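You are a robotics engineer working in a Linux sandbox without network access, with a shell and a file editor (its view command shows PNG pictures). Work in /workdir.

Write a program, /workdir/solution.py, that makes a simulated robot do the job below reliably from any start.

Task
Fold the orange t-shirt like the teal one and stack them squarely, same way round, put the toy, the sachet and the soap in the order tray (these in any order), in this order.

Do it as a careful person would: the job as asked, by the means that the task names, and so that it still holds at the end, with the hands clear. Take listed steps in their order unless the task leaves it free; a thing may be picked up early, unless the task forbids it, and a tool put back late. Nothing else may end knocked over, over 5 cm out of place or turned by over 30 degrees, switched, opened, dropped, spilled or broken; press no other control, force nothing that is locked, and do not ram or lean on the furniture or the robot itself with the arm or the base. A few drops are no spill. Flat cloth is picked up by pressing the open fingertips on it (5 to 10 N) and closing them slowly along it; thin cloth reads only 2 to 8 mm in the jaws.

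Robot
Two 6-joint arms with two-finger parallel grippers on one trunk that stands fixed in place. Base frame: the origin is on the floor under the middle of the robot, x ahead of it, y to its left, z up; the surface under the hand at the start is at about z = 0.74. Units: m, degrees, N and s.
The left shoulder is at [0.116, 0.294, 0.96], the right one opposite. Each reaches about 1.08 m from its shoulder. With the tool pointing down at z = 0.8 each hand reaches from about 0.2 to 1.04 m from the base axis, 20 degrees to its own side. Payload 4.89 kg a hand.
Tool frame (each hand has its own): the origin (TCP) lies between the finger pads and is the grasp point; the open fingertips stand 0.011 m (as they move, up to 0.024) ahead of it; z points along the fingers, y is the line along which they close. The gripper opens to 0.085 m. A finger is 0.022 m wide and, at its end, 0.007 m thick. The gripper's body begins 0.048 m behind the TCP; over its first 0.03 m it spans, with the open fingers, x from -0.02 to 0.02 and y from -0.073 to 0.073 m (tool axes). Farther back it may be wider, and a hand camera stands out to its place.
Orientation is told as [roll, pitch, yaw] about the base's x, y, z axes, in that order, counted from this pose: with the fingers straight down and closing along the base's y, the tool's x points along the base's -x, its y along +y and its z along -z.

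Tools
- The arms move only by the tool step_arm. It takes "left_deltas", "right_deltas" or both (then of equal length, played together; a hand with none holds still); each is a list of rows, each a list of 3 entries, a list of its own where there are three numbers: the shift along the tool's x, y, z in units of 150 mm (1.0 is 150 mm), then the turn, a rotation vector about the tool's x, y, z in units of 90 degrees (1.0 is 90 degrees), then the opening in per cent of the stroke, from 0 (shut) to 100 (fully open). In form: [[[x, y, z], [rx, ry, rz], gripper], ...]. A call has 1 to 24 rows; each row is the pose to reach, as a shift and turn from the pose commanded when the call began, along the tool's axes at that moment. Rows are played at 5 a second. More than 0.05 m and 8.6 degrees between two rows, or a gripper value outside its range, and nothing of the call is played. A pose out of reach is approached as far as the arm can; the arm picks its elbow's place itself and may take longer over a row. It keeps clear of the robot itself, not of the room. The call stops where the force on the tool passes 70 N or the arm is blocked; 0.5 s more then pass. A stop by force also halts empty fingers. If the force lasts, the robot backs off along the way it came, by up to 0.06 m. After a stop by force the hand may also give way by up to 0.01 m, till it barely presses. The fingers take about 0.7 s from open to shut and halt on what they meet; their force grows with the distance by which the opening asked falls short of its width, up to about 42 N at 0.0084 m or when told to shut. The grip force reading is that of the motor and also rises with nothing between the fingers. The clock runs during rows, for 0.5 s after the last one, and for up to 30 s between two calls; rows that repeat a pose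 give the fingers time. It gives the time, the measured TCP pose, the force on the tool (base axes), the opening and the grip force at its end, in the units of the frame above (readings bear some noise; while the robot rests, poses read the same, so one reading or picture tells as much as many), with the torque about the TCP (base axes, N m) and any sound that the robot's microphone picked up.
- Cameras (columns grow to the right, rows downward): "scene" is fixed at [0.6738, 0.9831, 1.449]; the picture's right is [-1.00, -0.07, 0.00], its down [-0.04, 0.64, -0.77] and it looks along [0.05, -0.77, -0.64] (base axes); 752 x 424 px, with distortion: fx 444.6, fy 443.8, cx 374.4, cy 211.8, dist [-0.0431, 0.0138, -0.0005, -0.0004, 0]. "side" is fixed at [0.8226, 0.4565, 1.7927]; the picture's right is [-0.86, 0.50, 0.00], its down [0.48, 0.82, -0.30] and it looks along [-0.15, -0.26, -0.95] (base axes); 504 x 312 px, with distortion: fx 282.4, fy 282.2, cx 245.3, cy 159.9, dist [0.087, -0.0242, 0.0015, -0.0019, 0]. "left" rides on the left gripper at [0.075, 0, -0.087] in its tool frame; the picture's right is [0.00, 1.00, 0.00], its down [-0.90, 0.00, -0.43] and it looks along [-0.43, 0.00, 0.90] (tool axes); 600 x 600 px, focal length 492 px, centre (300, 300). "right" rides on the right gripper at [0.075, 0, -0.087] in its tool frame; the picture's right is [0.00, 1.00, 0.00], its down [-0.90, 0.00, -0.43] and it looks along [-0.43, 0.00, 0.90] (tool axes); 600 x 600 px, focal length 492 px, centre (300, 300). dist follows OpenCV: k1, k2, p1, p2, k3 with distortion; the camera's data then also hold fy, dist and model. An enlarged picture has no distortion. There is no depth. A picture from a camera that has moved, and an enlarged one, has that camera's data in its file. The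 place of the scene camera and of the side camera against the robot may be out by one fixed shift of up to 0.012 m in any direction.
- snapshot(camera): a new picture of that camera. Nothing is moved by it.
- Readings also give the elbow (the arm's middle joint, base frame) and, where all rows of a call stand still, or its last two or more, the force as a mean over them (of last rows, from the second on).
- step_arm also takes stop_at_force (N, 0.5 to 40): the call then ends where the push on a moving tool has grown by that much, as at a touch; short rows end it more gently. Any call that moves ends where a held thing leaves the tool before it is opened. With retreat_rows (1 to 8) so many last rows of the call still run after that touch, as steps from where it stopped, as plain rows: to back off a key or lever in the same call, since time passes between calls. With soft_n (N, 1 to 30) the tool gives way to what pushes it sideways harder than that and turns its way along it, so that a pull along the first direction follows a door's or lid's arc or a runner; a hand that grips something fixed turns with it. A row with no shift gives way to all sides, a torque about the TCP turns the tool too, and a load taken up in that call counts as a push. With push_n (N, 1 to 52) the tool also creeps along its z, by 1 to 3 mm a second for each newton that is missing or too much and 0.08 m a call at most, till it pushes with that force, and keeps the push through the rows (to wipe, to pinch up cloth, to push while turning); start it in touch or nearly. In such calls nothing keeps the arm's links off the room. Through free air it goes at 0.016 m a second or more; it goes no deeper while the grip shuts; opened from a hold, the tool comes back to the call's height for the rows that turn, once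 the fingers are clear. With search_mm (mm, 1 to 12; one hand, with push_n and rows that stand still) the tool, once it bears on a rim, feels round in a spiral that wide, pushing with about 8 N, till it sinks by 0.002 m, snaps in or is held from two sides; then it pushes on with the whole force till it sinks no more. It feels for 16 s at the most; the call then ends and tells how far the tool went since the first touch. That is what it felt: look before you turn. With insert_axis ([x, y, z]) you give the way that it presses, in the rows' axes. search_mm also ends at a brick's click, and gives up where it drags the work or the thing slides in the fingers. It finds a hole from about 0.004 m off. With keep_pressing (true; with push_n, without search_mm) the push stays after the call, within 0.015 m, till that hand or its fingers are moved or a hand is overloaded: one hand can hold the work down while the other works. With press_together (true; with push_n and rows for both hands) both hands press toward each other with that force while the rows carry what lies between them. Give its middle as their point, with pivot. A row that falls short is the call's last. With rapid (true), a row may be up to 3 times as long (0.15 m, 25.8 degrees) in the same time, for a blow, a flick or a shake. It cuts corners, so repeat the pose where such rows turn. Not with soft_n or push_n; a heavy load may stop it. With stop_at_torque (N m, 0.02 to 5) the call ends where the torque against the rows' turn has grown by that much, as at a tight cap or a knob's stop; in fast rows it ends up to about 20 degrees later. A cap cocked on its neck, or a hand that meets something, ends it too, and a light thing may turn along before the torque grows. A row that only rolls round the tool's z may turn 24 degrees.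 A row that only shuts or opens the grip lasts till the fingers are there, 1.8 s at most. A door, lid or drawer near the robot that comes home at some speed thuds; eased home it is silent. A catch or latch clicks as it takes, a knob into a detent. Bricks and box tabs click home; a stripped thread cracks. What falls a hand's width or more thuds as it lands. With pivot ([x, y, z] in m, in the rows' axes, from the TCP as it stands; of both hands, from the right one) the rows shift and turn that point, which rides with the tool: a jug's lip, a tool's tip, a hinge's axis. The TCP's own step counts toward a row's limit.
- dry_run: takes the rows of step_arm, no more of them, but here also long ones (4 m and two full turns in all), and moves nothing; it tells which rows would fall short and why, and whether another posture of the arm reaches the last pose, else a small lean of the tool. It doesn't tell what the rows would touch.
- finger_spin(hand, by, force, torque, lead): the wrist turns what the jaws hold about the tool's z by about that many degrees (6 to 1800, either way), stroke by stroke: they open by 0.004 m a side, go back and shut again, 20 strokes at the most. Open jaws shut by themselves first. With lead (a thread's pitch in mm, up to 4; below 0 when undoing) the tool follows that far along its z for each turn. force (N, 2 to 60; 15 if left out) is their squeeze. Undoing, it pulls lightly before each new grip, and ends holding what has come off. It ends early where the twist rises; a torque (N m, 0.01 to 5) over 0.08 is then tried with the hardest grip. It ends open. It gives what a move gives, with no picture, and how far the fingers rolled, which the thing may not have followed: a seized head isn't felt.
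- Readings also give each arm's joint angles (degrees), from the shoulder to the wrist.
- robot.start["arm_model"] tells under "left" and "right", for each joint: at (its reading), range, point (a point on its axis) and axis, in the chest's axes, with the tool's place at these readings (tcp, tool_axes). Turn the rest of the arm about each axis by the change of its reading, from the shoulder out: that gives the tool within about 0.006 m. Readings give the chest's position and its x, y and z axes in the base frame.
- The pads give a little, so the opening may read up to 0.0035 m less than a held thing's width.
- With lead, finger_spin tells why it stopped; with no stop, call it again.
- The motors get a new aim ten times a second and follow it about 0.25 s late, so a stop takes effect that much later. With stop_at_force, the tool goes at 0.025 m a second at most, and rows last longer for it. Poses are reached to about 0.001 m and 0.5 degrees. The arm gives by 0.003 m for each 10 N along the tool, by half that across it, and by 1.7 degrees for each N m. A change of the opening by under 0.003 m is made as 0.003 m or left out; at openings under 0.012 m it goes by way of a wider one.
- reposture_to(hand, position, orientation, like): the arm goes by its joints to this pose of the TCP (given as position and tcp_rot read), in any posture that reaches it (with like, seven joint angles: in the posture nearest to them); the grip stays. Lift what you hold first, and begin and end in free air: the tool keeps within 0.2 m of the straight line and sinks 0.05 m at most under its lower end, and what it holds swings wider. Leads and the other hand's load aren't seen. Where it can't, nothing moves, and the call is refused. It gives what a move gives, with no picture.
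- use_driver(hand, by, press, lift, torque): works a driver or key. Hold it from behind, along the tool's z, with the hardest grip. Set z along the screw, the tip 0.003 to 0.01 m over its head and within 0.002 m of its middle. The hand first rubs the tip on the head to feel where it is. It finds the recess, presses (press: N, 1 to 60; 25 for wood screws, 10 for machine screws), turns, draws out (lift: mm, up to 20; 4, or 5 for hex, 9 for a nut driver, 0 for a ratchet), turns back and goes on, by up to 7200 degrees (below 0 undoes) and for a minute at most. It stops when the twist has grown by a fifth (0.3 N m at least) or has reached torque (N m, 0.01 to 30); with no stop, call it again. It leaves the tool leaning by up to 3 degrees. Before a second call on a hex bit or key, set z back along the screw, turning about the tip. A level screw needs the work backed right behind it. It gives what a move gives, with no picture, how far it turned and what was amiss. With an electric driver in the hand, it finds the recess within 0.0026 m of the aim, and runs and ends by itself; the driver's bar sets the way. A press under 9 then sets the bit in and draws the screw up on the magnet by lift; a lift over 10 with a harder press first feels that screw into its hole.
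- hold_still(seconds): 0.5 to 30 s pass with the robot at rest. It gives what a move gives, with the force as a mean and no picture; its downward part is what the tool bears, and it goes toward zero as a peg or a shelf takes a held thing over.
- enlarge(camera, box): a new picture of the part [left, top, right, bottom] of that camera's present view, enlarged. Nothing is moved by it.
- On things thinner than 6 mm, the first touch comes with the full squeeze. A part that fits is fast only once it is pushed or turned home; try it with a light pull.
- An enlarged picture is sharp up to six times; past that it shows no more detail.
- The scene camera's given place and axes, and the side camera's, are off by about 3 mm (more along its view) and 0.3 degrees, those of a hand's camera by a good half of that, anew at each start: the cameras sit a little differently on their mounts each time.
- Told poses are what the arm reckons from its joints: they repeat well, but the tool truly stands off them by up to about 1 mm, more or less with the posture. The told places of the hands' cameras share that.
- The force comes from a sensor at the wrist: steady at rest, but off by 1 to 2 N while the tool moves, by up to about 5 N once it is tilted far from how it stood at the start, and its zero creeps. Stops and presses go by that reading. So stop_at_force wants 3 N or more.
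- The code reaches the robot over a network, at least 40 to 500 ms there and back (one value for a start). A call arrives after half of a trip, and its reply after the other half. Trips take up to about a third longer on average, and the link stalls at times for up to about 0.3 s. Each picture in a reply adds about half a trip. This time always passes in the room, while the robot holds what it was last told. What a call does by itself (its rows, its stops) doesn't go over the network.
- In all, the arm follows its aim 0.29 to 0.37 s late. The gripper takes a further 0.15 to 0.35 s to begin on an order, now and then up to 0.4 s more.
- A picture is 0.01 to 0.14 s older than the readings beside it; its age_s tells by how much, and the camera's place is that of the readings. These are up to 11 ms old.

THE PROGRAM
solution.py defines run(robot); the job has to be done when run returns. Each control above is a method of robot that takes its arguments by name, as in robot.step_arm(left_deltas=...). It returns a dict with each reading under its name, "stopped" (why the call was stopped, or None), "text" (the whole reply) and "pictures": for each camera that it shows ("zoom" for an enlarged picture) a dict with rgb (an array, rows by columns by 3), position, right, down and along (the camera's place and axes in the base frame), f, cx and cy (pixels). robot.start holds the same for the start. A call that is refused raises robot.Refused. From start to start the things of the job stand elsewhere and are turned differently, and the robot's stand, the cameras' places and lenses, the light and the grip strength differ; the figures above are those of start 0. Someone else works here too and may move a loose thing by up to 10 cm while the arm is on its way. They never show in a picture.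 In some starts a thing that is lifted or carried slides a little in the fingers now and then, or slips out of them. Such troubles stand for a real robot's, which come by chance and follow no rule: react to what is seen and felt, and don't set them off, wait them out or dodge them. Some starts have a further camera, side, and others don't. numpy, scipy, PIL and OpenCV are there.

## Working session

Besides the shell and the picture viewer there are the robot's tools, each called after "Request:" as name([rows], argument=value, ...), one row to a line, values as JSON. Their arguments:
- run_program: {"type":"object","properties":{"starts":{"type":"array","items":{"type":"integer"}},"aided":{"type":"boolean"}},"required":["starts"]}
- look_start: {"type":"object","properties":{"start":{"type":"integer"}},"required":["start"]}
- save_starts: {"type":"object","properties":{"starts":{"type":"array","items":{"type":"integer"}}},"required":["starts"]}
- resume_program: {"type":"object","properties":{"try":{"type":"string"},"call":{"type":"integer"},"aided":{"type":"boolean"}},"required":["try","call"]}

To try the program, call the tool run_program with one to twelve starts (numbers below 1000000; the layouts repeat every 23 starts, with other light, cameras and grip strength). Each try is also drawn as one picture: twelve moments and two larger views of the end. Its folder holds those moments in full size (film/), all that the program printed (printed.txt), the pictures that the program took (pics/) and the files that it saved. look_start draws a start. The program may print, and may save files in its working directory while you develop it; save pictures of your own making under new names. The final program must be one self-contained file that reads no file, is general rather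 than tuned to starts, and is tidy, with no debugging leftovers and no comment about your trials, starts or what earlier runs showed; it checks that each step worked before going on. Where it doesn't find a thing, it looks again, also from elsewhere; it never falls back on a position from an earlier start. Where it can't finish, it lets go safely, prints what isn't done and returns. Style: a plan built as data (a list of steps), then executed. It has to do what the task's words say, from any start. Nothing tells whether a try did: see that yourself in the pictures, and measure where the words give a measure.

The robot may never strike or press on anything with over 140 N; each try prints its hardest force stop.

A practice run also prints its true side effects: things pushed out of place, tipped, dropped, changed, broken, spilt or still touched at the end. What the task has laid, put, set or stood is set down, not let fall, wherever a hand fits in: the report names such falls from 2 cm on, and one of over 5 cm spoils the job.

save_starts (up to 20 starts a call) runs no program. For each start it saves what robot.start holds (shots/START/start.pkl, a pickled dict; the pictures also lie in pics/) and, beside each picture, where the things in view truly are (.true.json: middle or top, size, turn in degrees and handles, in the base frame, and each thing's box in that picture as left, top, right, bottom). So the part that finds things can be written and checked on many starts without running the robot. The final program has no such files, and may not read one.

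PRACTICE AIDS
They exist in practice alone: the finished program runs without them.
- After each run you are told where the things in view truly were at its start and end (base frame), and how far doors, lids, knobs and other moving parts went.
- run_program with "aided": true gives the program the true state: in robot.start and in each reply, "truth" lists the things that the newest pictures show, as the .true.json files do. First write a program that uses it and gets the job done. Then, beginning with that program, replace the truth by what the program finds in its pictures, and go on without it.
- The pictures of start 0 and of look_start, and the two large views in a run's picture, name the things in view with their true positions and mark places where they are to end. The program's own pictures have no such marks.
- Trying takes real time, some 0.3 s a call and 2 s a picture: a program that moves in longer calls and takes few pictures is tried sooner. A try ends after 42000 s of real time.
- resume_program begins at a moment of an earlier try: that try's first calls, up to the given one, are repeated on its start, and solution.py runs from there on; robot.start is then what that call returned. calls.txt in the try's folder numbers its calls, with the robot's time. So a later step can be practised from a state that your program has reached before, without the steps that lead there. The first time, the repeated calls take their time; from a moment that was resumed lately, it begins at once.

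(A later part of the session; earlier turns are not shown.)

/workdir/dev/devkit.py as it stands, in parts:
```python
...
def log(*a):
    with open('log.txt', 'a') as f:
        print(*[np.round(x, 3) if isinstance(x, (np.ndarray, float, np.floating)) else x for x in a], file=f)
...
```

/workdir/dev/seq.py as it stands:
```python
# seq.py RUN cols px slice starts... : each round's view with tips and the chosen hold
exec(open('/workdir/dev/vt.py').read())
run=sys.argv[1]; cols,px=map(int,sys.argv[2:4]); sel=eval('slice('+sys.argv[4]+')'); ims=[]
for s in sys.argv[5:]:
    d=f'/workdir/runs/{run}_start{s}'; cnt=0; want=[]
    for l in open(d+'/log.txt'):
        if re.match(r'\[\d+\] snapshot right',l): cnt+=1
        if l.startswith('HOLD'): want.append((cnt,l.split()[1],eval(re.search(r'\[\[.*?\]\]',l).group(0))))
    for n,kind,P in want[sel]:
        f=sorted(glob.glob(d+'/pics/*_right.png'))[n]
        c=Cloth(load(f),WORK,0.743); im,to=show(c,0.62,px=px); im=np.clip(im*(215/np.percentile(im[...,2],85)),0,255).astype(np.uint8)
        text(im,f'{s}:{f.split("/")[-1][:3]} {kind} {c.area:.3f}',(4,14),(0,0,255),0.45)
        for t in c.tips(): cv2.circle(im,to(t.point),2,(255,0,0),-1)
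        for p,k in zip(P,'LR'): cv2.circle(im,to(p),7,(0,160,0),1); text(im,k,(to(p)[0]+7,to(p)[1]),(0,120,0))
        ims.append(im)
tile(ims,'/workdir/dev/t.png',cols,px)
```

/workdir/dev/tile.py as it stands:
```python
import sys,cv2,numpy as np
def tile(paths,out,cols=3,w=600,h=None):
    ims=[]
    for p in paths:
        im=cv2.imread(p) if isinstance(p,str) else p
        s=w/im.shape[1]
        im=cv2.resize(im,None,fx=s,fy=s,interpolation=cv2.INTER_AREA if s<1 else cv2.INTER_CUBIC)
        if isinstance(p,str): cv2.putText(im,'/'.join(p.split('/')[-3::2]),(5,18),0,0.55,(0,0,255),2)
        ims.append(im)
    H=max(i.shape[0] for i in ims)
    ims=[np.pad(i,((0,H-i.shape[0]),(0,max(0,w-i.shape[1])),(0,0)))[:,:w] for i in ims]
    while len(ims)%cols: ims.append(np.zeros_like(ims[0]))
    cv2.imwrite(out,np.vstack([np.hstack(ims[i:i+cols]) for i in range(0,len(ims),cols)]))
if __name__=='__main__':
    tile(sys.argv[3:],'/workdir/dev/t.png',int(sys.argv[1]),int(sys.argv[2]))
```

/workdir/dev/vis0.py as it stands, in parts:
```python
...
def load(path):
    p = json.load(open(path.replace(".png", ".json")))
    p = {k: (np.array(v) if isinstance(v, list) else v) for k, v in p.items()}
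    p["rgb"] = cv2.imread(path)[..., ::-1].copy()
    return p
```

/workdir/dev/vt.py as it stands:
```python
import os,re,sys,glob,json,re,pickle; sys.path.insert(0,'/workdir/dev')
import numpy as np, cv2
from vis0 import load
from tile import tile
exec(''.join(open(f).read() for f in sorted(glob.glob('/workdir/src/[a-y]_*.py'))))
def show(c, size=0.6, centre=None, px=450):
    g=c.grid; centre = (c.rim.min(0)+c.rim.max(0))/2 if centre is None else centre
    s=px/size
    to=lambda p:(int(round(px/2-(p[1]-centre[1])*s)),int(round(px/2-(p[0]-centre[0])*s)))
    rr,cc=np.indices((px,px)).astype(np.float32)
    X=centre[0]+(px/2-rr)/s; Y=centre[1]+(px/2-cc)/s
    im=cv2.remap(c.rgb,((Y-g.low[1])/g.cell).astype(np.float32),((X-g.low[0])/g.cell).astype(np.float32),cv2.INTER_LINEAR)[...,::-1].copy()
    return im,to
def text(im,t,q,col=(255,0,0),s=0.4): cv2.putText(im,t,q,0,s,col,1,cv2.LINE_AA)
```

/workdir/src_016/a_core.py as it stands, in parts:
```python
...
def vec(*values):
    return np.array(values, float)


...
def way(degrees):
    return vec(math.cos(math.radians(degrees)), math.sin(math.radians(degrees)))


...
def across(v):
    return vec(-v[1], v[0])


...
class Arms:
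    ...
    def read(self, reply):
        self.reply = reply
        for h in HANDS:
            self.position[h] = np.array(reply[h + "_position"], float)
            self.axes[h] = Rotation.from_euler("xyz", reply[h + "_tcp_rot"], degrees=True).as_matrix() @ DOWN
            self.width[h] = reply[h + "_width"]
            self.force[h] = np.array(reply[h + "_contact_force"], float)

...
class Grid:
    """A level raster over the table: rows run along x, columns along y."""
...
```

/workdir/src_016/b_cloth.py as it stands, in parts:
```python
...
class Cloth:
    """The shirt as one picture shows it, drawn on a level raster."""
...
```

Request:
run_program(starts=[92,93,94,95,96,97,98,99,100,101,102,103], aided=true)

```text
start 92: the program ran to its end; ended at 509 s after 252 calls; force stops 0; side effects: none; picture: runs/016_start92/film.png
truly, at the start (base frame, m): orange t-shirt middle [0.605, 0.025, 0.765], its own corners (two of the hem, then the upper outer ends) [[0.521, 0.04, 0.742], [0.597, -0.007, 0.754], [0.602, 0.127, 0.741], [0.576, -0.044, 0.741]], the middle of its top edge [0.686, 0.099, 0.743], 19% lying open; toy middle [0.784, 0.342, 0.753], turned 2.0 degrees; order tray top [0.928, 0.478, 0.744], turned -66.0 degrees; sachet middle [0.765, 0.548, 0.749], turned 30.0 degrees; soap middle [0.777, 0.44, 0.751], turned -22.0 degrees; folded teal t-shirt middle [0.56, 0.447, 0.771], turned -87.0 degrees; folded grey t-shirt middle [0.565, 0.454, 0.75], turned -90.0 degrees
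truly, at the end (base frame, m): orange t-shirt middle [0.552, 0.453, 0.792], its own corners (two of the hem, then the upper outer ends) [[0.659, 0.575, 0.769], [0.666, 0.391, 0.786], [0.604, 0.489, 0.787], [0.604, 0.442, 0.796]], the middle of its top edge [0.676, 0.485, 0.782], 31% lying open; toy middle [0.92, 0.426, 0.757], turned 24.0 degrees; order tray top [0.928, 0.476, 0.744], turned -66.0 degrees; sachet middle [0.883, 0.493, 0.753], turned 24.0 degrees; soap middle [0.96, 0.487, 0.755], turned 24.0 degrees; folded teal t-shirt middle [0.559, 0.447, 0.771], turned -87.0 degrees; folded grey t-shirt middle [0.565, 0.453, 0.75], turned -90.0 degrees
fold it in half: the orange shirt is nowhere to be seen
fold its near side in: the orange shirt is nowhere to be seen
lay the orange shirt on its front and fold its far side in: the orange shirt is nowhere to be seen
all done

start 93: the program ran to its end; ended at 305 s after 194 calls; force stops 0; side effects: none; picture: runs/016_start93/film.png
truly, at the start (base frame, m): orange t-shirt middle [0.77, -0.066, 0.765], its own corners (two of the hem, then the upper outer ends) [[0.684, -0.07, 0.742], [0.769, -0.099, 0.754], [0.744, 0.032, 0.741], [0.757, -0.14, 0.741]], the middle of its top edge [0.833, 0.023, 0.743], 19% lying open; toy middle [0.915, 0.184, 0.753], turned 28.0 degrees; order tray top [1.086, 0.225, 0.744], turned -107.0 degrees; sachet middle [0.966, 0.387, 0.749], turned -8.0 degrees; soap middle [0.921, 0.302, 0.751], turned 6.0 degrees; folded teal t-shirt middle [0.719, 0.271, 0.771], turned -87.0 degrees; folded grey t-shirt middle [0.724, 0.278, 0.75], turned -90.0 degrees
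truly, at the end (base frame, m): orange t-shirt middle [0.711, 0.263, 0.794], its own corners (two of the hem, then the upper outer ends) [[0.816, 0.359, 0.787], [0.825, 0.197, 0.789], [0.785, 0.268, 0.788], [0.717, 0.237, 0.808]], the middle of its top edge [0.83, 0.279, 0.783], 29% lying open; toy middle [1.046, 0.192, 0.757], turned -17.0 degrees; order tray top [1.084, 0.223, 0.744], turned -107.0 degrees; sachet middle [1.059, 0.269, 0.753], turned -17.0 degrees; soap middle [1.111, 0.211, 0.755], turned -16.0 degrees; folded teal t-shirt middle [0.719, 0.271, 0.771], turned -87.0 degrees; folded grey t-shirt middle [0.724, 0.278, 0.75], turned -90.0 degrees
put the soap in the tray: the fingers met something beside the soap
put the sachet in the tray: the sachet did not come up
put the sachet in the tray: the sachet did not come up
all done

start 94: the program ran to its end; ended at 536 s after 271 calls; force stops 0; side effects: none; picture: runs/016_start94/film.png
truly, at the start (base frame, m): orange t-shirt middle [0.468, -0.082, 0.765], its own corners (two of the hem, then the upper outer ends) [[0.386, -0.056, 0.742], [0.456, -0.113, 0.754], [0.478, 0.02, 0.741], [0.43, -0.147, 0.741]], the middle of its top edge [0.558, -0.02, 0.743], 19% lying open; toy middle [0.589, 0.243, 0.753], turned 0.0 degrees; order tray top [0.755, 0.271, 0.744], turned -114.0 degrees; sachet middle [0.585, 0.435, 0.749], turned 36.0 degrees; soap middle [0.588, 0.339, 0.751], turned 7.0 degrees; folded teal t-shirt middle [0.38, 0.31, 0.771], turned -90.0 degrees; folded grey t-shirt middle [0.386, 0.316, 0.75], turned -93.0 degrees; green shorts middle [0.469, 0.72, 0.774], its own corners (two of the hem, then the upper outer ends) [[0.421, 0.731, 0.741],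 [0.427, 0.612, 0.741], [0.536, 0.6, 0.744], [0.561, 0.749, 0.743]], the middle of its top edge [0.49, 0.644, 0.741], 18% lying open; order tray middle [0.755, 0.271, 0.757], turned -114.0 degrees
truly, at the end (base frame, m): orange t-shirt middle [0.713, -0.126, 0.745], its own corners (two of the hem, then the upper outer ends) [[0.693, 0.163, 0.746], [0.709, 0.01, 0.749], [0.786, -0.352, 0.754], [0.441, -0.108, 0.741]], the middle of its top edge [0.637, -0.318, 0.742], 76% lying open; toy middle [0.705, 0.238, 0.757], turned -24.0 degrees; order tray top [0.752, 0.267, 0.744], turned -113.0 degrees; sachet middle [0.734, 0.309, 0.753], turned -23.0 degrees; soap middle [0.781, 0.248, 0.755], turned -24.0 degrees; folded teal t-shirt middle [0.38, 0.31, 0.771], turned -90.0 degrees; folded grey t-shirt middle [0.386, 0.316, 0.75], turned -93.0 degrees; order tray middle [0.752, 0.267, 0.757], turned -113.0 degrees
not done: lay the orange shirt on its front and fold its far side in; fold its near side in; fold it in half; stack it on the teal shirt

start 95: the program ran to its end; ended at 273 s after 157 calls; force stops 0; side effects: none; picture: runs/016_start95/film.png
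truly, at the start (base frame, m): orange t-shirt middle [0.808, -0.077, 0.765], its own corners (two of the hem, then the upper outer ends) [[0.724, -0.09, 0.742], [0.811, -0.109, 0.754], [0.771, 0.019, 0.741], [0.804, -0.151, 0.741]], the middle of its top edge [0.86, 0.02, 0.743], 19% lying open; toy middle [0.907, 0.207, 0.753], turned -1.0 degrees; order tray top [1.079, 0.301, 0.744], turned -84.0 degrees; sachet middle [0.867, 0.378, 0.749], turned -4.0 degrees; soap middle [0.864, 0.286, 0.751], turned 5.0 degrees; folded teal t-shirt middle [0.662, 0.285, 0.771], turned -88.0 degrees; folded grey t-shirt middle [0.667, 0.291, 0.75], turned -90.0 degrees
truly, at the end (base frame, m): orange t-shirt middle [0.658, 0.293, 0.794], its own corners (two of the hem, then the upper outer ends) [[0.768, 0.382, 0.784], [0.758, 0.2, 0.79], [0.703, 0.33, 0.789], [0.703, 0.253, 0.803]], the middle of its top edge [0.785, 0.305, 0.778], 30% lying open; toy middle [1.053, 0.255, 0.757], turned 6.0 degrees; order tray top [1.078, 0.299, 0.744], turned -84.0 degrees; sachet middle [1.037, 0.33, 0.753], turned 6.0 degrees; soap middle [1.107, 0.3, 0.755], turned 7.0 degrees; folded teal t-shirt middle [0.661, 0.285, 0.771], turned -88.0 degrees; folded grey t-shirt middle [0.667, 0.291, 0.75], turned -90.0 degrees
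put the soap in the tray: the soap did not come up
all done

start 96: the program ran to its end; ended at 282 s after 158 calls; force stops 0; side effects: none; picture: runs/016_start96/film.png
truly, at the start (base frame, m): orange t-shirt middle [0.64, -0.134, 0.765], its own corners (two of the hem, then the upper outer ends) [[0.556, -0.118, 0.742], [0.632, -0.166, 0.754], [0.637, -0.032, 0.741], [0.611, -0.203, 0.741]], the middle of its top edge [0.722, -0.061, 0.743], 19% lying open; toy middle [0.722, 0.211, 0.753], turned 26.0 degrees; order tray top [0.89, 0.238, 0.744], turned -107.0 degrees; sachet middle [0.75, 0.405, 0.749], turned 23.0 degrees; soap middle [0.749, 0.301, 0.751], turned 0.0 degrees; folded teal t-shirt middle [0.526, 0.256, 0.771], turned -85.0 degrees; folded grey t-shirt middle [0.531, 0.263, 0.75], turned -88.0 degrees; green shorts middle [0.619, 0.67, 0.774], its own corners (two of the hem, then the upper outer ends) [[0.571, 0.681, 0.741], [0.576, 0.562, 0.741], [0.686, 0.55, 0.744], [0.711, 0.699, 0.743]], the middle of its top edge [0.64, 0.594, 0.741], 18% lying open; order tray middle [0.89, 0.238, 0.757], turned -107.0 degrees
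truly, at the end (base frame, m): orange t-shirt middle [0.517, 0.258, 0.792], its own corners (two of the hem, then the upper outer ends) [[0.622, 0.343, 0.789], [0.645, 0.184, 0.79], [0.556, 0.307, 0.788], [0.571, 0.228, 0.793]], the middle of its top edge [0.64, 0.273, 0.783], 30% lying open; toy middle [0.85, 0.198, 0.757], turned -17.0 degrees; order tray top [0.888, 0.233, 0.744], turned -106.0 degrees; sachet middle [0.863, 0.274, 0.753], turned -17.0 degrees; soap middle [0.919, 0.219, 0.755], turned -16.0 degrees; folded teal t-shirt middle [0.526, 0.256, 0.771], turned -85.0 degrees; folded grey t-shirt middle [0.531, 0.263, 0.75], turned -88.0 degrees
put the toy in the tray: the toy did not come up
all done

start 97: the program ran to its end; ended at 257 s after 147 calls; force stops 0; side effects: none; picture: runs/016_start97/film.png
truly, at the start (base frame, m): orange t-shirt middle [0.556, -0.116, 0.765], its own corners (two of the hem, then the upper outer ends) [[0.476, -0.086, 0.742], [0.542, -0.146, 0.754], [0.572, -0.016, 0.741], [0.515, -0.179, 0.741]], the middle of its top edge [0.65, -0.059, 0.743], 19% lying open; toy middle [0.607, 0.177, 0.753], turned -7.0 degrees; order tray top [0.786, 0.297, 0.744], turned -116.0 degrees; sachet middle [0.633, 0.379, 0.749], turned -4.0 degrees; soap middle [0.627, 0.299, 0.751], turned 2.0 degrees; green shorts middle [0.519, 0.67, 0.774], its own corners (two of the hem, then the upper outer ends) [[0.471, 0.681, 0.741], [0.477, 0.562, 0.741], [0.586, 0.55, 0.744], [0.611, 0.699, 0.743]], the middle of its top edge [0.54, 0.594, 0.741], 18% lying open; folded teal t-shirt middle [0.436, 0.333, 0.771], turned -85.0 degrees; folded grey t-shirt middle [0.442, 0.339, 0.75], turned -87.0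 degrees
truly, at the end (base frame, m): orange t-shirt middle [0.433, 0.331, 0.794], its own corners (two of the hem, then the upper outer ends) [[0.524, 0.412, 0.783], [0.535, 0.269, 0.79], [0.474, 0.356, 0.786], [0.485, 0.297, 0.806]], the middle of its top edge [0.559, 0.349, 0.779], 28% lying open; toy middle [0.739, 0.266, 0.757], turned -26.0 degrees; order tray top [0.784, 0.294, 0.744], turned -116.0 degrees; sachet middle [0.766, 0.339, 0.753], turned -26.0 degrees; soap middle [0.814, 0.274, 0.755], turned -26.0 degrees; folded teal t-shirt middle [0.436, 0.333, 0.771], turned -85.0 degrees; folded grey t-shirt middle [0.441, 0.339, 0.75], turned -87.0 degrees; order tray middle [0.784, 0.294, 0.757], turned -116.0 degrees
all done

start 98: the program ran to its end; ended at 537 s after 301 calls; force stops 0; side effects: none; picture: runs/016_start98/film.png
truly, at the start (base frame, m): orange t-shirt middle [0.739, 0.023, 0.765], its own corners (two of the hem, then the upper outer ends) [[0.661, -0.013, 0.742], [0.751, -0.008, 0.754], [0.678, 0.105, 0.741], [0.755, -0.05, 0.741]], the middle of its top edge [0.763, 0.13, 0.743], 19% lying open; toy middle [0.839, 0.334, 0.753], turned 9.0 degrees; order tray top [0.994, 0.351, 0.744], turned -72.0 degrees; sachet middle [0.867, 0.554, 0.749], turned -9.0 degrees; soap middle [0.844, 0.436, 0.751], turned 4.0 degrees; folded teal t-shirt middle [0.631, 0.452, 0.771], turned -95.0 degrees; folded grey t-shirt middle [0.637, 0.458, 0.75], turned -97.0 degrees
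truly, at the end (base frame, m): orange t-shirt middle [0.616, 0.462, 0.794], its own corners (two of the hem, then the upper outer ends) [[0.739, 0.561, 0.769], [0.714, 0.38, 0.79], [0.661, 0.476, 0.787], [0.667, 0.431, 0.795]], the middle of its top edge [0.735, 0.456, 0.783], 28% lying open; toy middle [0.979, 0.306, 0.757], turned 17.0 degrees; order tray top [0.993, 0.352, 0.744], turned -72.0 degrees; sachet middle [0.948, 0.376, 0.753], turned 17.0 degrees; soap middle [1.027, 0.36, 0.755], turned 17.0 degrees; folded teal t-shirt middle [0.63, 0.452, 0.771], turned -95.0 degrees; folded grey t-shirt middle [0.637, 0.458, 0.75], turned -97.0 degrees
fold it in half: the orange shirt is nowhere to be seen
fold its near side in: the orange shirt is nowhere to be seen
lay the orange shirt on its front and fold its far side in: the orange shirt is nowhere to be seen
all done

start 99: the program ran to its end; ended at 301 s after 157 calls; force stops 0; side effects: none; picture: runs/016_start99/film.png
truly, at the start (base frame, m): orange t-shirt middle [0.576, -0.153, 0.765], its own corners (two of the hem, then the upper outer ends) [[0.492, -0.169, 0.742], [0.581, -0.185, 0.754], [0.537, -0.059, 0.741], [0.574, -0.227, 0.741]], the middle of its top edge [0.626, -0.055, 0.743], 19% lying open; toy middle [0.721, 0.229, 0.753], turned -8.0 degrees; order tray top [0.866, 0.219, 0.744], turned -79.0 degrees; sachet middle [0.742, 0.382, 0.749], turned 3.0 degrees; soap middle [0.714, 0.3, 0.751], turned 2.0 degrees; folded teal t-shirt middle [0.536, 0.317, 0.771], turned -86.0 degrees; folded grey t-shirt middle [0.541, 0.324, 0.75], turned -88.0 degrees; green shorts middle [0.619, 0.67, 0.774], its own corners (two of the hem, then the upper outer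 ends) [[0.571, 0.681, 0.741], [0.577, 0.562, 0.741], [0.686, 0.55, 0.744], [0.711, 0.699, 0.743]], the middle of its top edge [0.64, 0.594, 0.741], 18% lying open; order tray middle [0.866, 0.219, 0.757], turned -79.0 degrees
truly, at the end (base frame, m): orange t-shirt middle [0.527, 0.318, 0.796], its own corners (two of the hem, then the upper outer ends) [[0.628, 0.38, 0.784], [0.625, 0.283, 0.785], [0.567, 0.35, 0.788], [0.581, 0.274, 0.812]], the middle of its top edge [0.647, 0.338, 0.783], 27% lying open; toy middle [0.848, 0.173, 0.757], turned 12.0 degrees; order tray top [0.866, 0.219, 0.744], turned -79.0 degrees; sachet middle [0.825, 0.245, 0.753], turned 12.0 degrees; soap middle [0.9, 0.223, 0.755], turned 12.0 degrees; folded teal t-shirt middle [0.536, 0.317, 0.771], turned -86.0 degrees; folded grey t-shirt middle [0.541, 0.324, 0.75], turned -88.0 degrees
all done

start 100: the program ran to its end; ended at 286 s after 171 calls; force stops 0; side effects: none; picture: runs/016_start100/film.png
truly, at the start (base frame, m): orange t-shirt middle [0.643, -0.033, 0.765], its own corners (two of the hem, then the upper outer ends) [[0.557, -0.035, 0.742], [0.641, -0.066, 0.754], [0.62, 0.066, 0.741], [0.628, -0.107, 0.741]], the middle of its top edge [0.708, 0.054, 0.743], 19% lying open; toy middle [0.752, 0.283, 0.753], turned 23.0 degrees; order tray top [0.907, 0.387, 0.744], turned -79.0 degrees; sachet middle [0.726, 0.463, 0.749], turned 3.0 degrees; soap middle [0.737, 0.387, 0.751], turned -8.0 degrees; folded teal t-shirt middle [0.544, 0.359, 0.771], turned -89.0 degrees; folded grey t-shirt middle [0.55, 0.365, 0.75], turned -92.0 degrees
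truly, at the end (base frame, m): orange t-shirt middle [0.538, 0.361, 0.794], its own corners (two of the hem, then the upper outer ends) [[0.655, 0.44, 0.789], [0.658, 0.299, 0.787], [0.578, 0.401, 0.795], [0.585, 0.327, 0.797]], the middle of its top edge [0.658, 0.366, 0.783], 28% lying open; toy middle [0.887, 0.343, 0.757], turned 11.0 degrees; order tray top [0.907, 0.388, 0.744], turned -79.0 degrees; sachet middle [0.865, 0.416, 0.753], turned 11.0 degrees; soap middle [0.941, 0.393, 0.755], turned 11.0 degrees; folded teal t-shirt middle [0.544, 0.359, 0.771], turned -89.0 degrees; folded grey t-shirt middle [0.55, 0.365, 0.75], turned -92.0 degrees
put the sachet in the tray: the sachet did not come up
all done

start 101: the program ran to its end; ended at 308 s after 154 calls; force stops 0; side effects: none; picture: runs/016_start101/film.png
truly, at the start (base frame, m): orange t-shirt middle [0.707, -0.064, 0.765], its own corners (two of the hem, then the upper outer ends) [[0.621, -0.066, 0.742], [0.705, -0.097, 0.754], [0.683, 0.036, 0.741], [0.692, -0.137, 0.741]], the middle of its top edge [0.772, 0.025, 0.743], 19% lying open; toy middle [0.78, 0.206, 0.753], turned -17.0 degrees; order tray top [0.954, 0.251, 0.744], turned -54.0 degrees; sachet middle [0.786, 0.376, 0.749], turned 3.0 degrees; soap middle [0.77, 0.304, 0.751], turned -5.0 degrees; folded teal t-shirt middle [0.582, 0.292, 0.771], turned -91.0 degrees; folded grey t-shirt middle [0.588, 0.298, 0.75], turned -94.0 degrees; green shorts middle [0.669, 0.67, 0.774], its own corners (two of the hem, then the upper outer ends) [[0.621, 0.681, 0.741], [0.627, 0.562, 0.741], [0.736, 0.55, 0.744], [0.761, 0.699, 0.743]], the middle of its top edge [0.69, 0.594, 0.741], 18% lying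 open
truly, at the end (base frame, m): orange t-shirt middle [0.573, 0.299, 0.794], its own corners (two of the hem, then the upper outer ends) [[0.682, 0.39, 0.781], [0.673, 0.24, 0.79], [0.623, 0.316, 0.791], [0.622, 0.275, 0.794]], the middle of its top edge [0.698, 0.31, 0.783], 30% lying open; toy middle [0.904, 0.247, 0.757], turned -54.0 degrees; order tray top [0.953, 0.251, 0.744], turned -54.0 degrees; sachet middle [0.961, 0.299, 0.753], turned -54.0 degrees; soap middle [0.972, 0.221, 0.755], turned -54.0 degrees; folded teal t-shirt middle [0.582, 0.292, 0.771], turned -91.0 degrees; folded grey t-shirt middle [0.588, 0.298, 0.75], turned -94.0 degrees
all done

start 102: the program ran to its end; ended at 347 s after 200 calls; force stops 0; side effects: none; picture: runs/016_start102/film.png
truly, at the start (base frame, m): orange t-shirt middle [0.738, -0.023, 0.765], its own corners (two of the hem, then the upper outer ends) [[0.654, -0.003, 0.742], [0.728, -0.054, 0.754], [0.74, 0.079, 0.741], [0.706, -0.09, 0.741]], the middle of its top edge [0.823, 0.047, 0.743], 19% lying open; toy middle [0.827, 0.261, 0.753], turned 3.0 degrees; order tray top [0.985, 0.29, 0.744], turned -86.0 degrees; sachet middle [0.822, 0.413, 0.749], turned 29.0 degrees; soap middle [0.841, 0.322, 0.751], turned 0.0 degrees; folded teal t-shirt middle [0.628, 0.289, 0.771], turned -91.0 degrees; folded grey t-shirt middle [0.633, 0.295, 0.75], turned -94.0 degrees
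truly, at the end (base frame, m): orange t-shirt middle [0.619, 0.289, 0.795], its own corners (two of the hem, then the upper outer ends) [[0.732, 0.346, 0.783], [0.723, 0.221, 0.786], [0.658, 0.302, 0.788], [0.659, 0.233, 0.804]], the middle of its top edge [0.742, 0.287, 0.783], 26% lying open; toy middle [0.962, 0.249, 0.757], turned 4.0 degrees; order tray top [0.985, 0.291, 0.744], turned -86.0 degrees; sachet middle [0.948, 0.324, 0.753], turned 4.0 degrees; soap middle [1.021, 0.291, 0.755], turned 4.0 degrees; folded teal t-shirt middle [0.627, 0.289, 0.771], turned -91.0 degrees; folded grey t-shirt middle [0.633, 0.295, 0.75], turned -94.0 degrees
lay the orange shirt on its front and fold its far side in: the hands were stopped (stopped in row 16 (right hand): the held thing left the tool; the commanded pose is now the measured one)
all done

start 103: the program ran to its end; ended at 217 s after 140 calls; force stops 0; side effects: none; picture: runs/016_start103/film.png
truly, at the start (base frame, m): orange t-shirt middle [0.671, 0.003, 0.765], its own corners (two of the hem, then the upper outer ends) [[0.589, 0.029, 0.742], [0.659, -0.028, 0.754], [0.681, 0.105, 0.741], [0.633, -0.062, 0.741]], the middle of its top edge [0.761, 0.065, 0.743], 19% lying open; toy middle [0.77, 0.266, 0.753], turned 9.0 degrees; order tray top [0.929, 0.287, 0.744], turned -75.0 degrees; sachet middle [0.814, 0.442, 0.749], turned -3.0 degrees; soap middle [0.77, 0.352, 0.751], turned -3.0 degrees; folded teal t-shirt middle [0.58, 0.357, 0.771], turned -87.0 degrees; folded grey t-shirt middle [0.585, 0.364, 0.75], turned -90.0 degrees; green shorts middle [0.669, 0.72, 0.774], its own corners (two of the hem, then the upper outer ends) [[0.621, 0.731, 0.741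], [0.627, 0.612, 0.741], [0.736, 0.6, 0.744], [0.761, 0.749, 0.743]], the middle of its top edge [0.69, 0.644, 0.741], 18% lying open
truly, at the end (base frame, m): orange t-shirt middle [0.575, 0.354, 0.795], its own corners (two of the hem, then the upper outer ends) [[0.681, 0.426, 0.783], [0.671, 0.29, 0.783], [0.596, 0.399, 0.793], [0.619, 0.309, 0.813]], the middle of its top edge [0.7, 0.364, 0.781], 28% lying open; toy middle [0.91, 0.234, 0.757], turned 15.0 degrees; order tray top [0.929, 0.284, 0.744], turned -75.0 degrees; sachet middle [0.886, 0.307, 0.753], turned 15.0 degrees; soap middle [0.963, 0.289, 0.755], turned 15.0 degrees; folded teal t-shirt middle [0.58, 0.357, 0.771], turned -87.0 degrees; folded grey t-shirt middle [0.585, 0.364, 0.75], turned -90.0 degrees
all done
```

```bash
cd /workdir; for s in $(seq 92 103); do echo $s $(grep -h "HOLD" runs/016_start$s/log.txt | awk '{print $2}'); grep -h "READY\|SQUARE\|STACKED\|TROUBLE\|CHECK" runs/016_start$s/log.txt | cut -c1-175; done
```

```text
92 cornersN shouldersl flankl cornersN flankl
READY stray 0.003 collar [ 0.469 -0.052  0.492 -0.141] cuff [ 0.373 -0.367] hem [ 0.039 -0.296] moved [-0.008  0.006] turn -0.797
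SQUARE length 0.493 widths [0.192 0.206] all 0.207 stray 0.006 0.004 fill 0.881 at [ 0.611 -0.135] 88.649 collar [ 0.224  0.056  0.246 -0.038]
SQUARE length 0.244 widths [0.199 0.203] all 0.203 stray 0.002 0.001 fill 0.895 at [ 0.613 -0.002] 89.961 collar [ 0.109  0.074  0.122 -0.038]
STACKED run -0.125 0.135 reach -0.106 0.121 size [0.261 0.227] fill 0.884 teal 0.0 print 72.52 394.8
CHECK the orange shirt is nowhere to be seen
CHECK the orange shirt is nowhere to be seen
CHECK the orange shirt is nowhere to be seen
READY stray 0.004 collar [ 0.479 -0.054  0.489 -0.16 ] cuff [ 0.365 -0.374] hem [ 0.018 -0.294] moved [-0.001  0.01 ] turn 0.142
SQUARE length 0.492 widths [0.204 0.213] all 0.213 stray 0.006 0.003 fill 0.922 at [ 0.615 -0.128] 89.986 collar [ 0.237  0.053  0.246 -0.054]
SQUARE length 0.239 widths [0.213 0.211] all 0.213 stray 0.002 0.002 fill 0.912 at [0.61  0.008] 90.498 collar [ 0.107  0.082  0.119 -0.05 ]
STACKED run -0.131 0.135 reach -0.107 0.129 size [0.266 0.236] fill 0.849 teal 0.0 print 69.65 394.8
93 cornersN shouldersl flankl
READY stray 0.01 collar [ 0.467 -0.041  0.489 -0.144] cuff [ 0.389 -0.376] hem [ 0.016 -0.287] moved [0.004 0.005] turn 2.774
SQUARE length 0.489 widths [0.199 0.2  ] all 0.203 stray 0.006 0.002 fill 0.908 at [ 0.714 -0.161] 92.264 collar [ 0.224  0.059  0.244 -0.047]
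SQUARE length 0.239 widths [0.211 0.202] all 0.211 stray 0.007 0.003 fill 0.889 at [ 0.708 -0.03 ] 93.385 collar [ 0.106  0.073  0.119 -0.041]
STACKED run -0.127 0.125 reach -0.123 0.11 size [0.252 0.233] fill 0.854 teal 0.0 print 73.3 451.4
TROUBLE the fingers met something beside the soap
TROUBLE the sachet did not come up
TROUBLE the sachet did not come up
94 cornersN flankl shouldersl cornersN cornersN cornersN cornersN cornersN cornersN flankl
READY stray 0.003 collar [ 0.475 -0.053  0.484 -0.158] cuff [ 0.359 -0.373] hem [ 0.01  -0.281] moved [-0.002  0.008] turn 0.288
SQUARE length 0.485 widths [0.214 0.213] all 0.215 stray 0.001 0.003 fill 0.943 at [ 0.616 -0.131] 89.524 collar [ 0.238  0.052  0.243 -0.055]
SQUARE length 0.235 widths [0.22  0.214] all 0.221 stray 0.003 0.002 fill 0.931 at [ 0.61  -0.005] 87.898 collar [ 0.118  0.052  0.117 -0.05 ]
STACKED run -0.124 0.127 reach -0.121 0.123 size [0.252 0.245] fill 0.876 teal 0.0 print 74.9 444.4
SQUARE length 0.166 widths [0.235 0.247] all 0.247 stray 0.004 0.0 fill 0.767 at [0.387 0.283] 80.321 collar None
SQUARE length 0.165 widths [0.242 0.255] all 0.255 stray 0.004 0.0 fill 0.765 at [0.385 0.284] 80.18 collar [ 0.06  -0.031  0.044 -0.108]
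READY stray 0.001 collar [ 0.129 -0.161  0.101 -0.228] cuff [ 0.088 -0.245] hem [-0.017 -0.21 ] moved [ 0.177 -0.143] turn -15.792
READY stray 0.006 collar None cuff [ 0.261 -0.412] hem [ 0.06  -0.263] moved [-0.004  0.001] turn -0.175
95 cornersN flankl
READY stray 0.001 collar [ 0.472 -0.056  0.478 -0.162] cuff [ 0.354 -0.376] hem [ 0.01  -0.267] moved [0.    0.003] turn -0.512
SQUARE length 0.476 widths [0.205 0.204] all 0.208 stray 0.006 0.006 fill 0.94 at [ 0.678 -0.128] 88.803 collar [ 0.234  0.048  0.238 -0.059]
SQUARE length 0.24 widths [0.22  0.216] all 0.22 stray 0.003 0.006 fill 0.908 at [ 0.672 -0.008] 89.919 collar [ 0.118  0.051  0.12  -0.049]
STACKED run -0.121 0.134 reach -0.107 0.126 size [0.255 0.233] fill 0.893 teal 0.0 print 74.17 418.6
TROUBLE the soap did not come up
96 cornersN flankl
READY stray 0.003 collar [ 0.476 -0.049  0.484 -0.153] cuff [ 0.366 -0.37 ] hem [ 0.01  -0.281] moved [-0.003  0.007] turn 0.315
SQUARE length 0.483 widths [0.205 0.2  ] all 0.208 stray 0.004 0.003 fill 0.936 at [ 0.611 -0.172] 89.379 collar [ 0.241  0.045  0.241 -0.062]
SQUARE length 0.234 widths [0.214 0.212] all 0.215 stray 0.001 0.002 fill 0.937 at [ 0.608 -0.045] 92.39 collar None
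STACKED run -0.127 0.129 reach -0.114 0.124 size [0.256 0.238] fill 0.879 teal 0.0 print 77.71 542.6
TROUBLE the toy did not come up
97 cornersN flankl
READY stray 0.007 collar [ 0.465 -0.047  0.476 -0.15 ] cuff [ 0.349 -0.36 ] hem [ 0.023 -0.277] moved [-0.001  0.009] turn 0.298
SQUARE length 0.477 widths [0.191 0.203] all 0.203 stray 0.006 0.004 fill 0.904 at [ 0.609 -0.139] 89.305 collar [ 0.229  0.051  0.238 -0.052]
SQUARE length 0.235 widths [0.195 0.203] all 0.204 stray 0.001 0.005 fill 0.895 at [ 0.608 -0.013] 89.123 collar [ 0.108  0.083  0.117 -0.048]
STACKED run -0.124 0.136 reach -0.112 0.115 size [0.259 0.226] fill 0.87 teal 0.0 print 79.8 448.1
98 cornersN flankl flankl cornersN flankr shouldersl flankl flankl flankl
READY stray 0.004 collar [ 0.486 -0.025  0.486 -0.133] cuff [ 0.398 -0.362] hem [ 0.046 -0.305] moved [-0.001 -0.012] turn -3.644
READY stray 0.002 collar [ 0.461 -0.045  0.476 -0.145] cuff [ 0.355 -0.365] hem [ 0.005 -0.272] moved [0.009 0.008] turn -1.135
SQUARE length 0.483 widths [0.206 0.197] all 0.21 stray 0.003 0.003 fill 0.912 at [ 0.641 -0.114] 89.501 collar [ 0.231  0.052  0.242 -0.049]
SQUARE length 0.236 widths [0.212 0.21 ] all 0.213 stray 0.002 0.002 fill 0.929 at [0.635 0.009] 89.522 collar None
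STACKED run -0.127 0.127 reach -0.112 0.127 size [0.254 0.239] fill 0.854 teal 0.0 print 78.19 448.4
CHECK the orange shirt is nowhere to be seen
CHECK the orange shirt is nowhere to be seen
CHECK the orange shirt is nowhere to be seen
READY stray 0.012 collar [ 0.468 -0.009  0.502 -0.11 ] cuff [ 0.411 -0.345] hem [ 0.037 -0.275] moved [ 0.002 -0.001] turn -1.406
READY stray 0.005 collar [ 0.485 -0.04   0.476 -0.145] cuff [ 0.38  -0.375] hem [ 0.02  -0.299] moved [-0.006 -0.01 ] turn -3.28
READY stray 0.003 collar [ 0.473 -0.053  0.486 -0.153] cuff [ 0.367 -0.378] hem [ 0.021 -0.279] moved [0.004 0.008] turn 0.047
SQUARE length 0.485 widths [0.205 0.197] all 0.208 stray 0.006 0.003 fill 0.912 at [ 0.639 -0.117] 89.695 collar [ 0.232  0.044  0.242 -0.057]
SQUARE length 0.239 widths [0.212 0.211] all 0.213 stray 0.001 0.001 fill 0.914 at [0.635 0.013] 92.473 collar [ 0.113  0.045  0.119 -0.08 ]
STACKED run -0.131 0.122 reach -0.105 0.131 size [0.253 0.236] fill 0.835 teal 0.001 print 77.4 448.4
99 cornersN shouldersl flankl
READY stray 0.014 collar [ 0.474 -0.05   0.494 -0.15 ] cuff [ 0.368 -0.366] hem [ 0.025 -0.283] moved [-0.012  0.016] turn 0.129
SQUARE length 0.489 widths [0.191 0.185] all 0.195 stray 0.007 0.004 fill 0.898 at [ 0.613 -0.137] 89.719 collar [ 0.228  0.044  0.245 -0.054]
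SQUARE length 0.239 widths [0.198 0.196] all 0.199 stray 0.003 0.001 fill 0.914 at [ 0.609 -0.005] 90.913 collar [ 0.106  0.077  0.119 -0.051]
STACKED run -0.128 0.133 reach -0.102 0.112 size [0.261 0.214] fill 0.847 teal 0.0 print 67.01 542.6
100 cornersN shouldersl flankl
READY stray 0.005 collar [ 0.468 -0.063  0.485 -0.157] cuff [ 0.367 -0.375] hem [ 0.012 -0.287] moved [-0.001  0.019] turn 1.312
SQUARE length 0.488 widths [0.196 0.197] all 0.2 stray 0.011 0.005 fill 0.917 at [ 0.614 -0.135] 90.472 collar [ 0.23   0.032  0.244 -0.061]
SQUARE length 0.236 widths [0.206 0.197] all 0.206 stray 0.003 0.003 fill 0.902 at [ 0.608 -0.003] 90.918 collar [ 0.106  0.083  0.118 -0.055]
STACKED run -0.127 0.131 reach -0.11 0.118 size [0.258 0.228] fill 0.865 teal 0.0 print 75.49 424.4
TROUBLE the sachet did not come up
101 cornersN shouldersl flankl
READY stray 0.007 collar [ 0.467 -0.058  0.494 -0.158] cuff [ 0.377 -0.379] hem [ 0.015 -0.29 ] moved [-0.005  0.01 ] turn 2.14
SQUARE length 0.494 widths [0.21  0.201] all 0.213 stray 0.011 0.002 fill 0.918 at [ 0.605 -0.138] 92.707 collar [ 0.221  0.05   0.246 -0.052]
SQUARE length 0.249 widths [0.218 0.212] all 0.221 stray 0.006 0.003 fill 0.872 at [ 0.595 -0.009] 96.876 collar [ 0.1    0.092  0.124 -0.042]
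STACKED run -0.129 0.135 reach -0.107 0.124 size [0.264 0.231] fill 0.867 teal 0.0 print 74.37 542.6
102 cornersN cornersN cornersN cornersN cornersN flankl flankl
TROUBLE the hands were stopped (stopped in row 16 (right hand): the held thing left the tool; the commanded pose is now the measured one)
READY stray 0.005 collar [ 0.48  -0.041  0.483 -0.154] cuff [ 0.366 -0.368] hem [ 0.04  -0.288] moved [-0.004 -0.006] turn -2.823
READY stray 0.004 collar [ 0.466 -0.046  0.467 -0.158] cuff [ 0.341 -0.368] hem [ 0.012 -0.273] moved [-0.003  0.015] turn -0.203
SQUARE length 0.466 widths [0.182 0.191] all 0.192 stray 0.003 0.005 fill 0.925 at [ 0.648 -0.138] 89.087 collar [ 0.231  0.052  0.233 -0.06 ]
SQUARE length 0.23 widths [0.199 0.192] all 0.199 stray 0.002 0.005 fill 0.91 at [ 0.645 -0.017] 86.695 collar [ 0.111  0.053  0.115 -0.072]
STACKED run -0.123 0.127 reach -0.098 0.106 size [0.25  0.205] fill 0.916 teal 0.0 print 71.85 420.9
103 cornersN flankl
READY stray 0.008 collar [ 0.47  -0.036  0.481 -0.141] cuff [ 0.355 -0.359] hem [ 0.012 -0.266] moved [-0.006  0.009] turn -0.467
SQUARE length 0.48 widths [0.201 0.197] all 0.202 stray 0.009 0.002 fill 0.915 at [ 0.614 -0.128] 88.716 collar [ 0.232  0.06   0.24  -0.045]
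SQUARE length 0.234 widths [0.204 0.201] all 0.206 stray 0.002 0.003 fill 0.912 at [ 0.622 -0.005] 90.095 collar None
STACKED run -0.123 0.131 reach -0.106 0.113 size [0.255 0.219] fill 0.866 teal 0.0 print 72.32 542.6
```

```bash
cd /workdir; python3 dev/seq.py 016 4 400 None 94
```

```text
(no output)
```

View /workdir/dev/t.png

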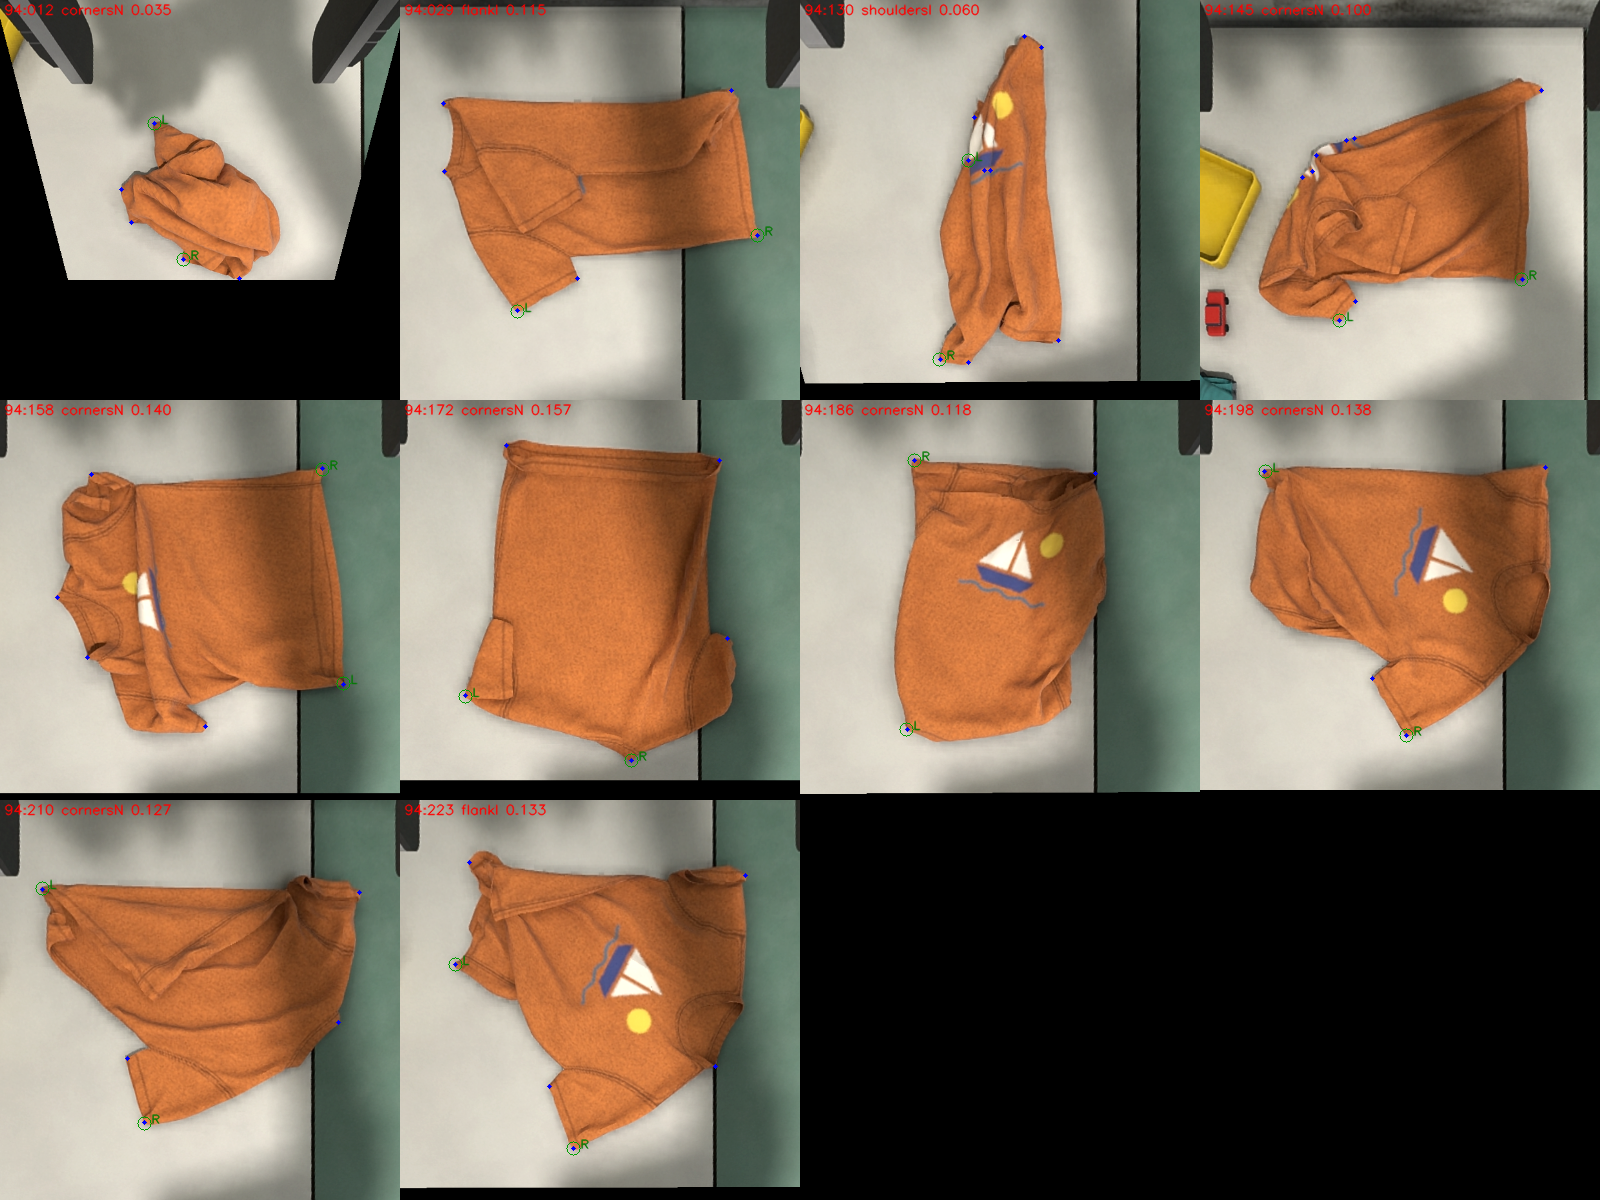

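```bash
cd /workdir; cat > dev/stk2.py <<'E'
# stk2.py RUN cols px starts... : packet and stacked views for every stacking
exec(open('/workdir/dev/vt.py').read())
run=sys.argv[1]; cols=int(sys.argv[2]); px=int(sys.argv[3]); ims=[]
G=Grid((0.1,-0.7),(1.2,0.8),0.001)
for s in sys.argv[4:]:
    d=f'/workdir/runs/{run}_start{s}'; L=open(d+'/log.txt').read().split('\n')
    cnt={'left':0,'right':0,'scene':0}; want=[]
    for l in L:
        m=re.match(r'\[\d+\] snapshot (\w+)',l)
        if m: cnt[m.group(1)]+=1
        if l.startswith('PILE'): pile=[float(x) for x in re.findall(r'-?[\d.]+',l)]
        if l.startswith('STEP 4'): want.append(('right',cnt['right'],0.755,0.34,None))
        if l.startswith('STACKED'): want.append(('left',cnt['left'],0.795,0.34,pile))
    for cam,n,z,size,pile in want:
        f=sorted(glob.glob(d+f'/pics/*_{cam}.png'))[n]
        c=Cloth(load(f),G,z); im,to=show(c,size,px=px); im=np.clip(im*(215/np.percentile(im[...,2],85)),0,255).astype(np.uint8); text(im,f'{s}:{f.split("/")[-1][:3]}',(4,14),(0,0,255),0.5)
        if pile:
            a=way(pile[2]); P=[vec(*pile[:2])+i*0.122*a+j*0.1075*across(a) for i,j in((1,1),(1,-1),(-1,-1),(-1,1))]
            cv2.polylines(im,[np.array([to(p) for p in P])],True,(200,120,0),1,cv2.LINE_AA)
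        ims.append(im)
tile(ims,'/workdir/dev/t.png',cols,px)
E
python3 dev/stk2.py 016 6 320 $(seq 92 103)
```

```text
(no output)
```

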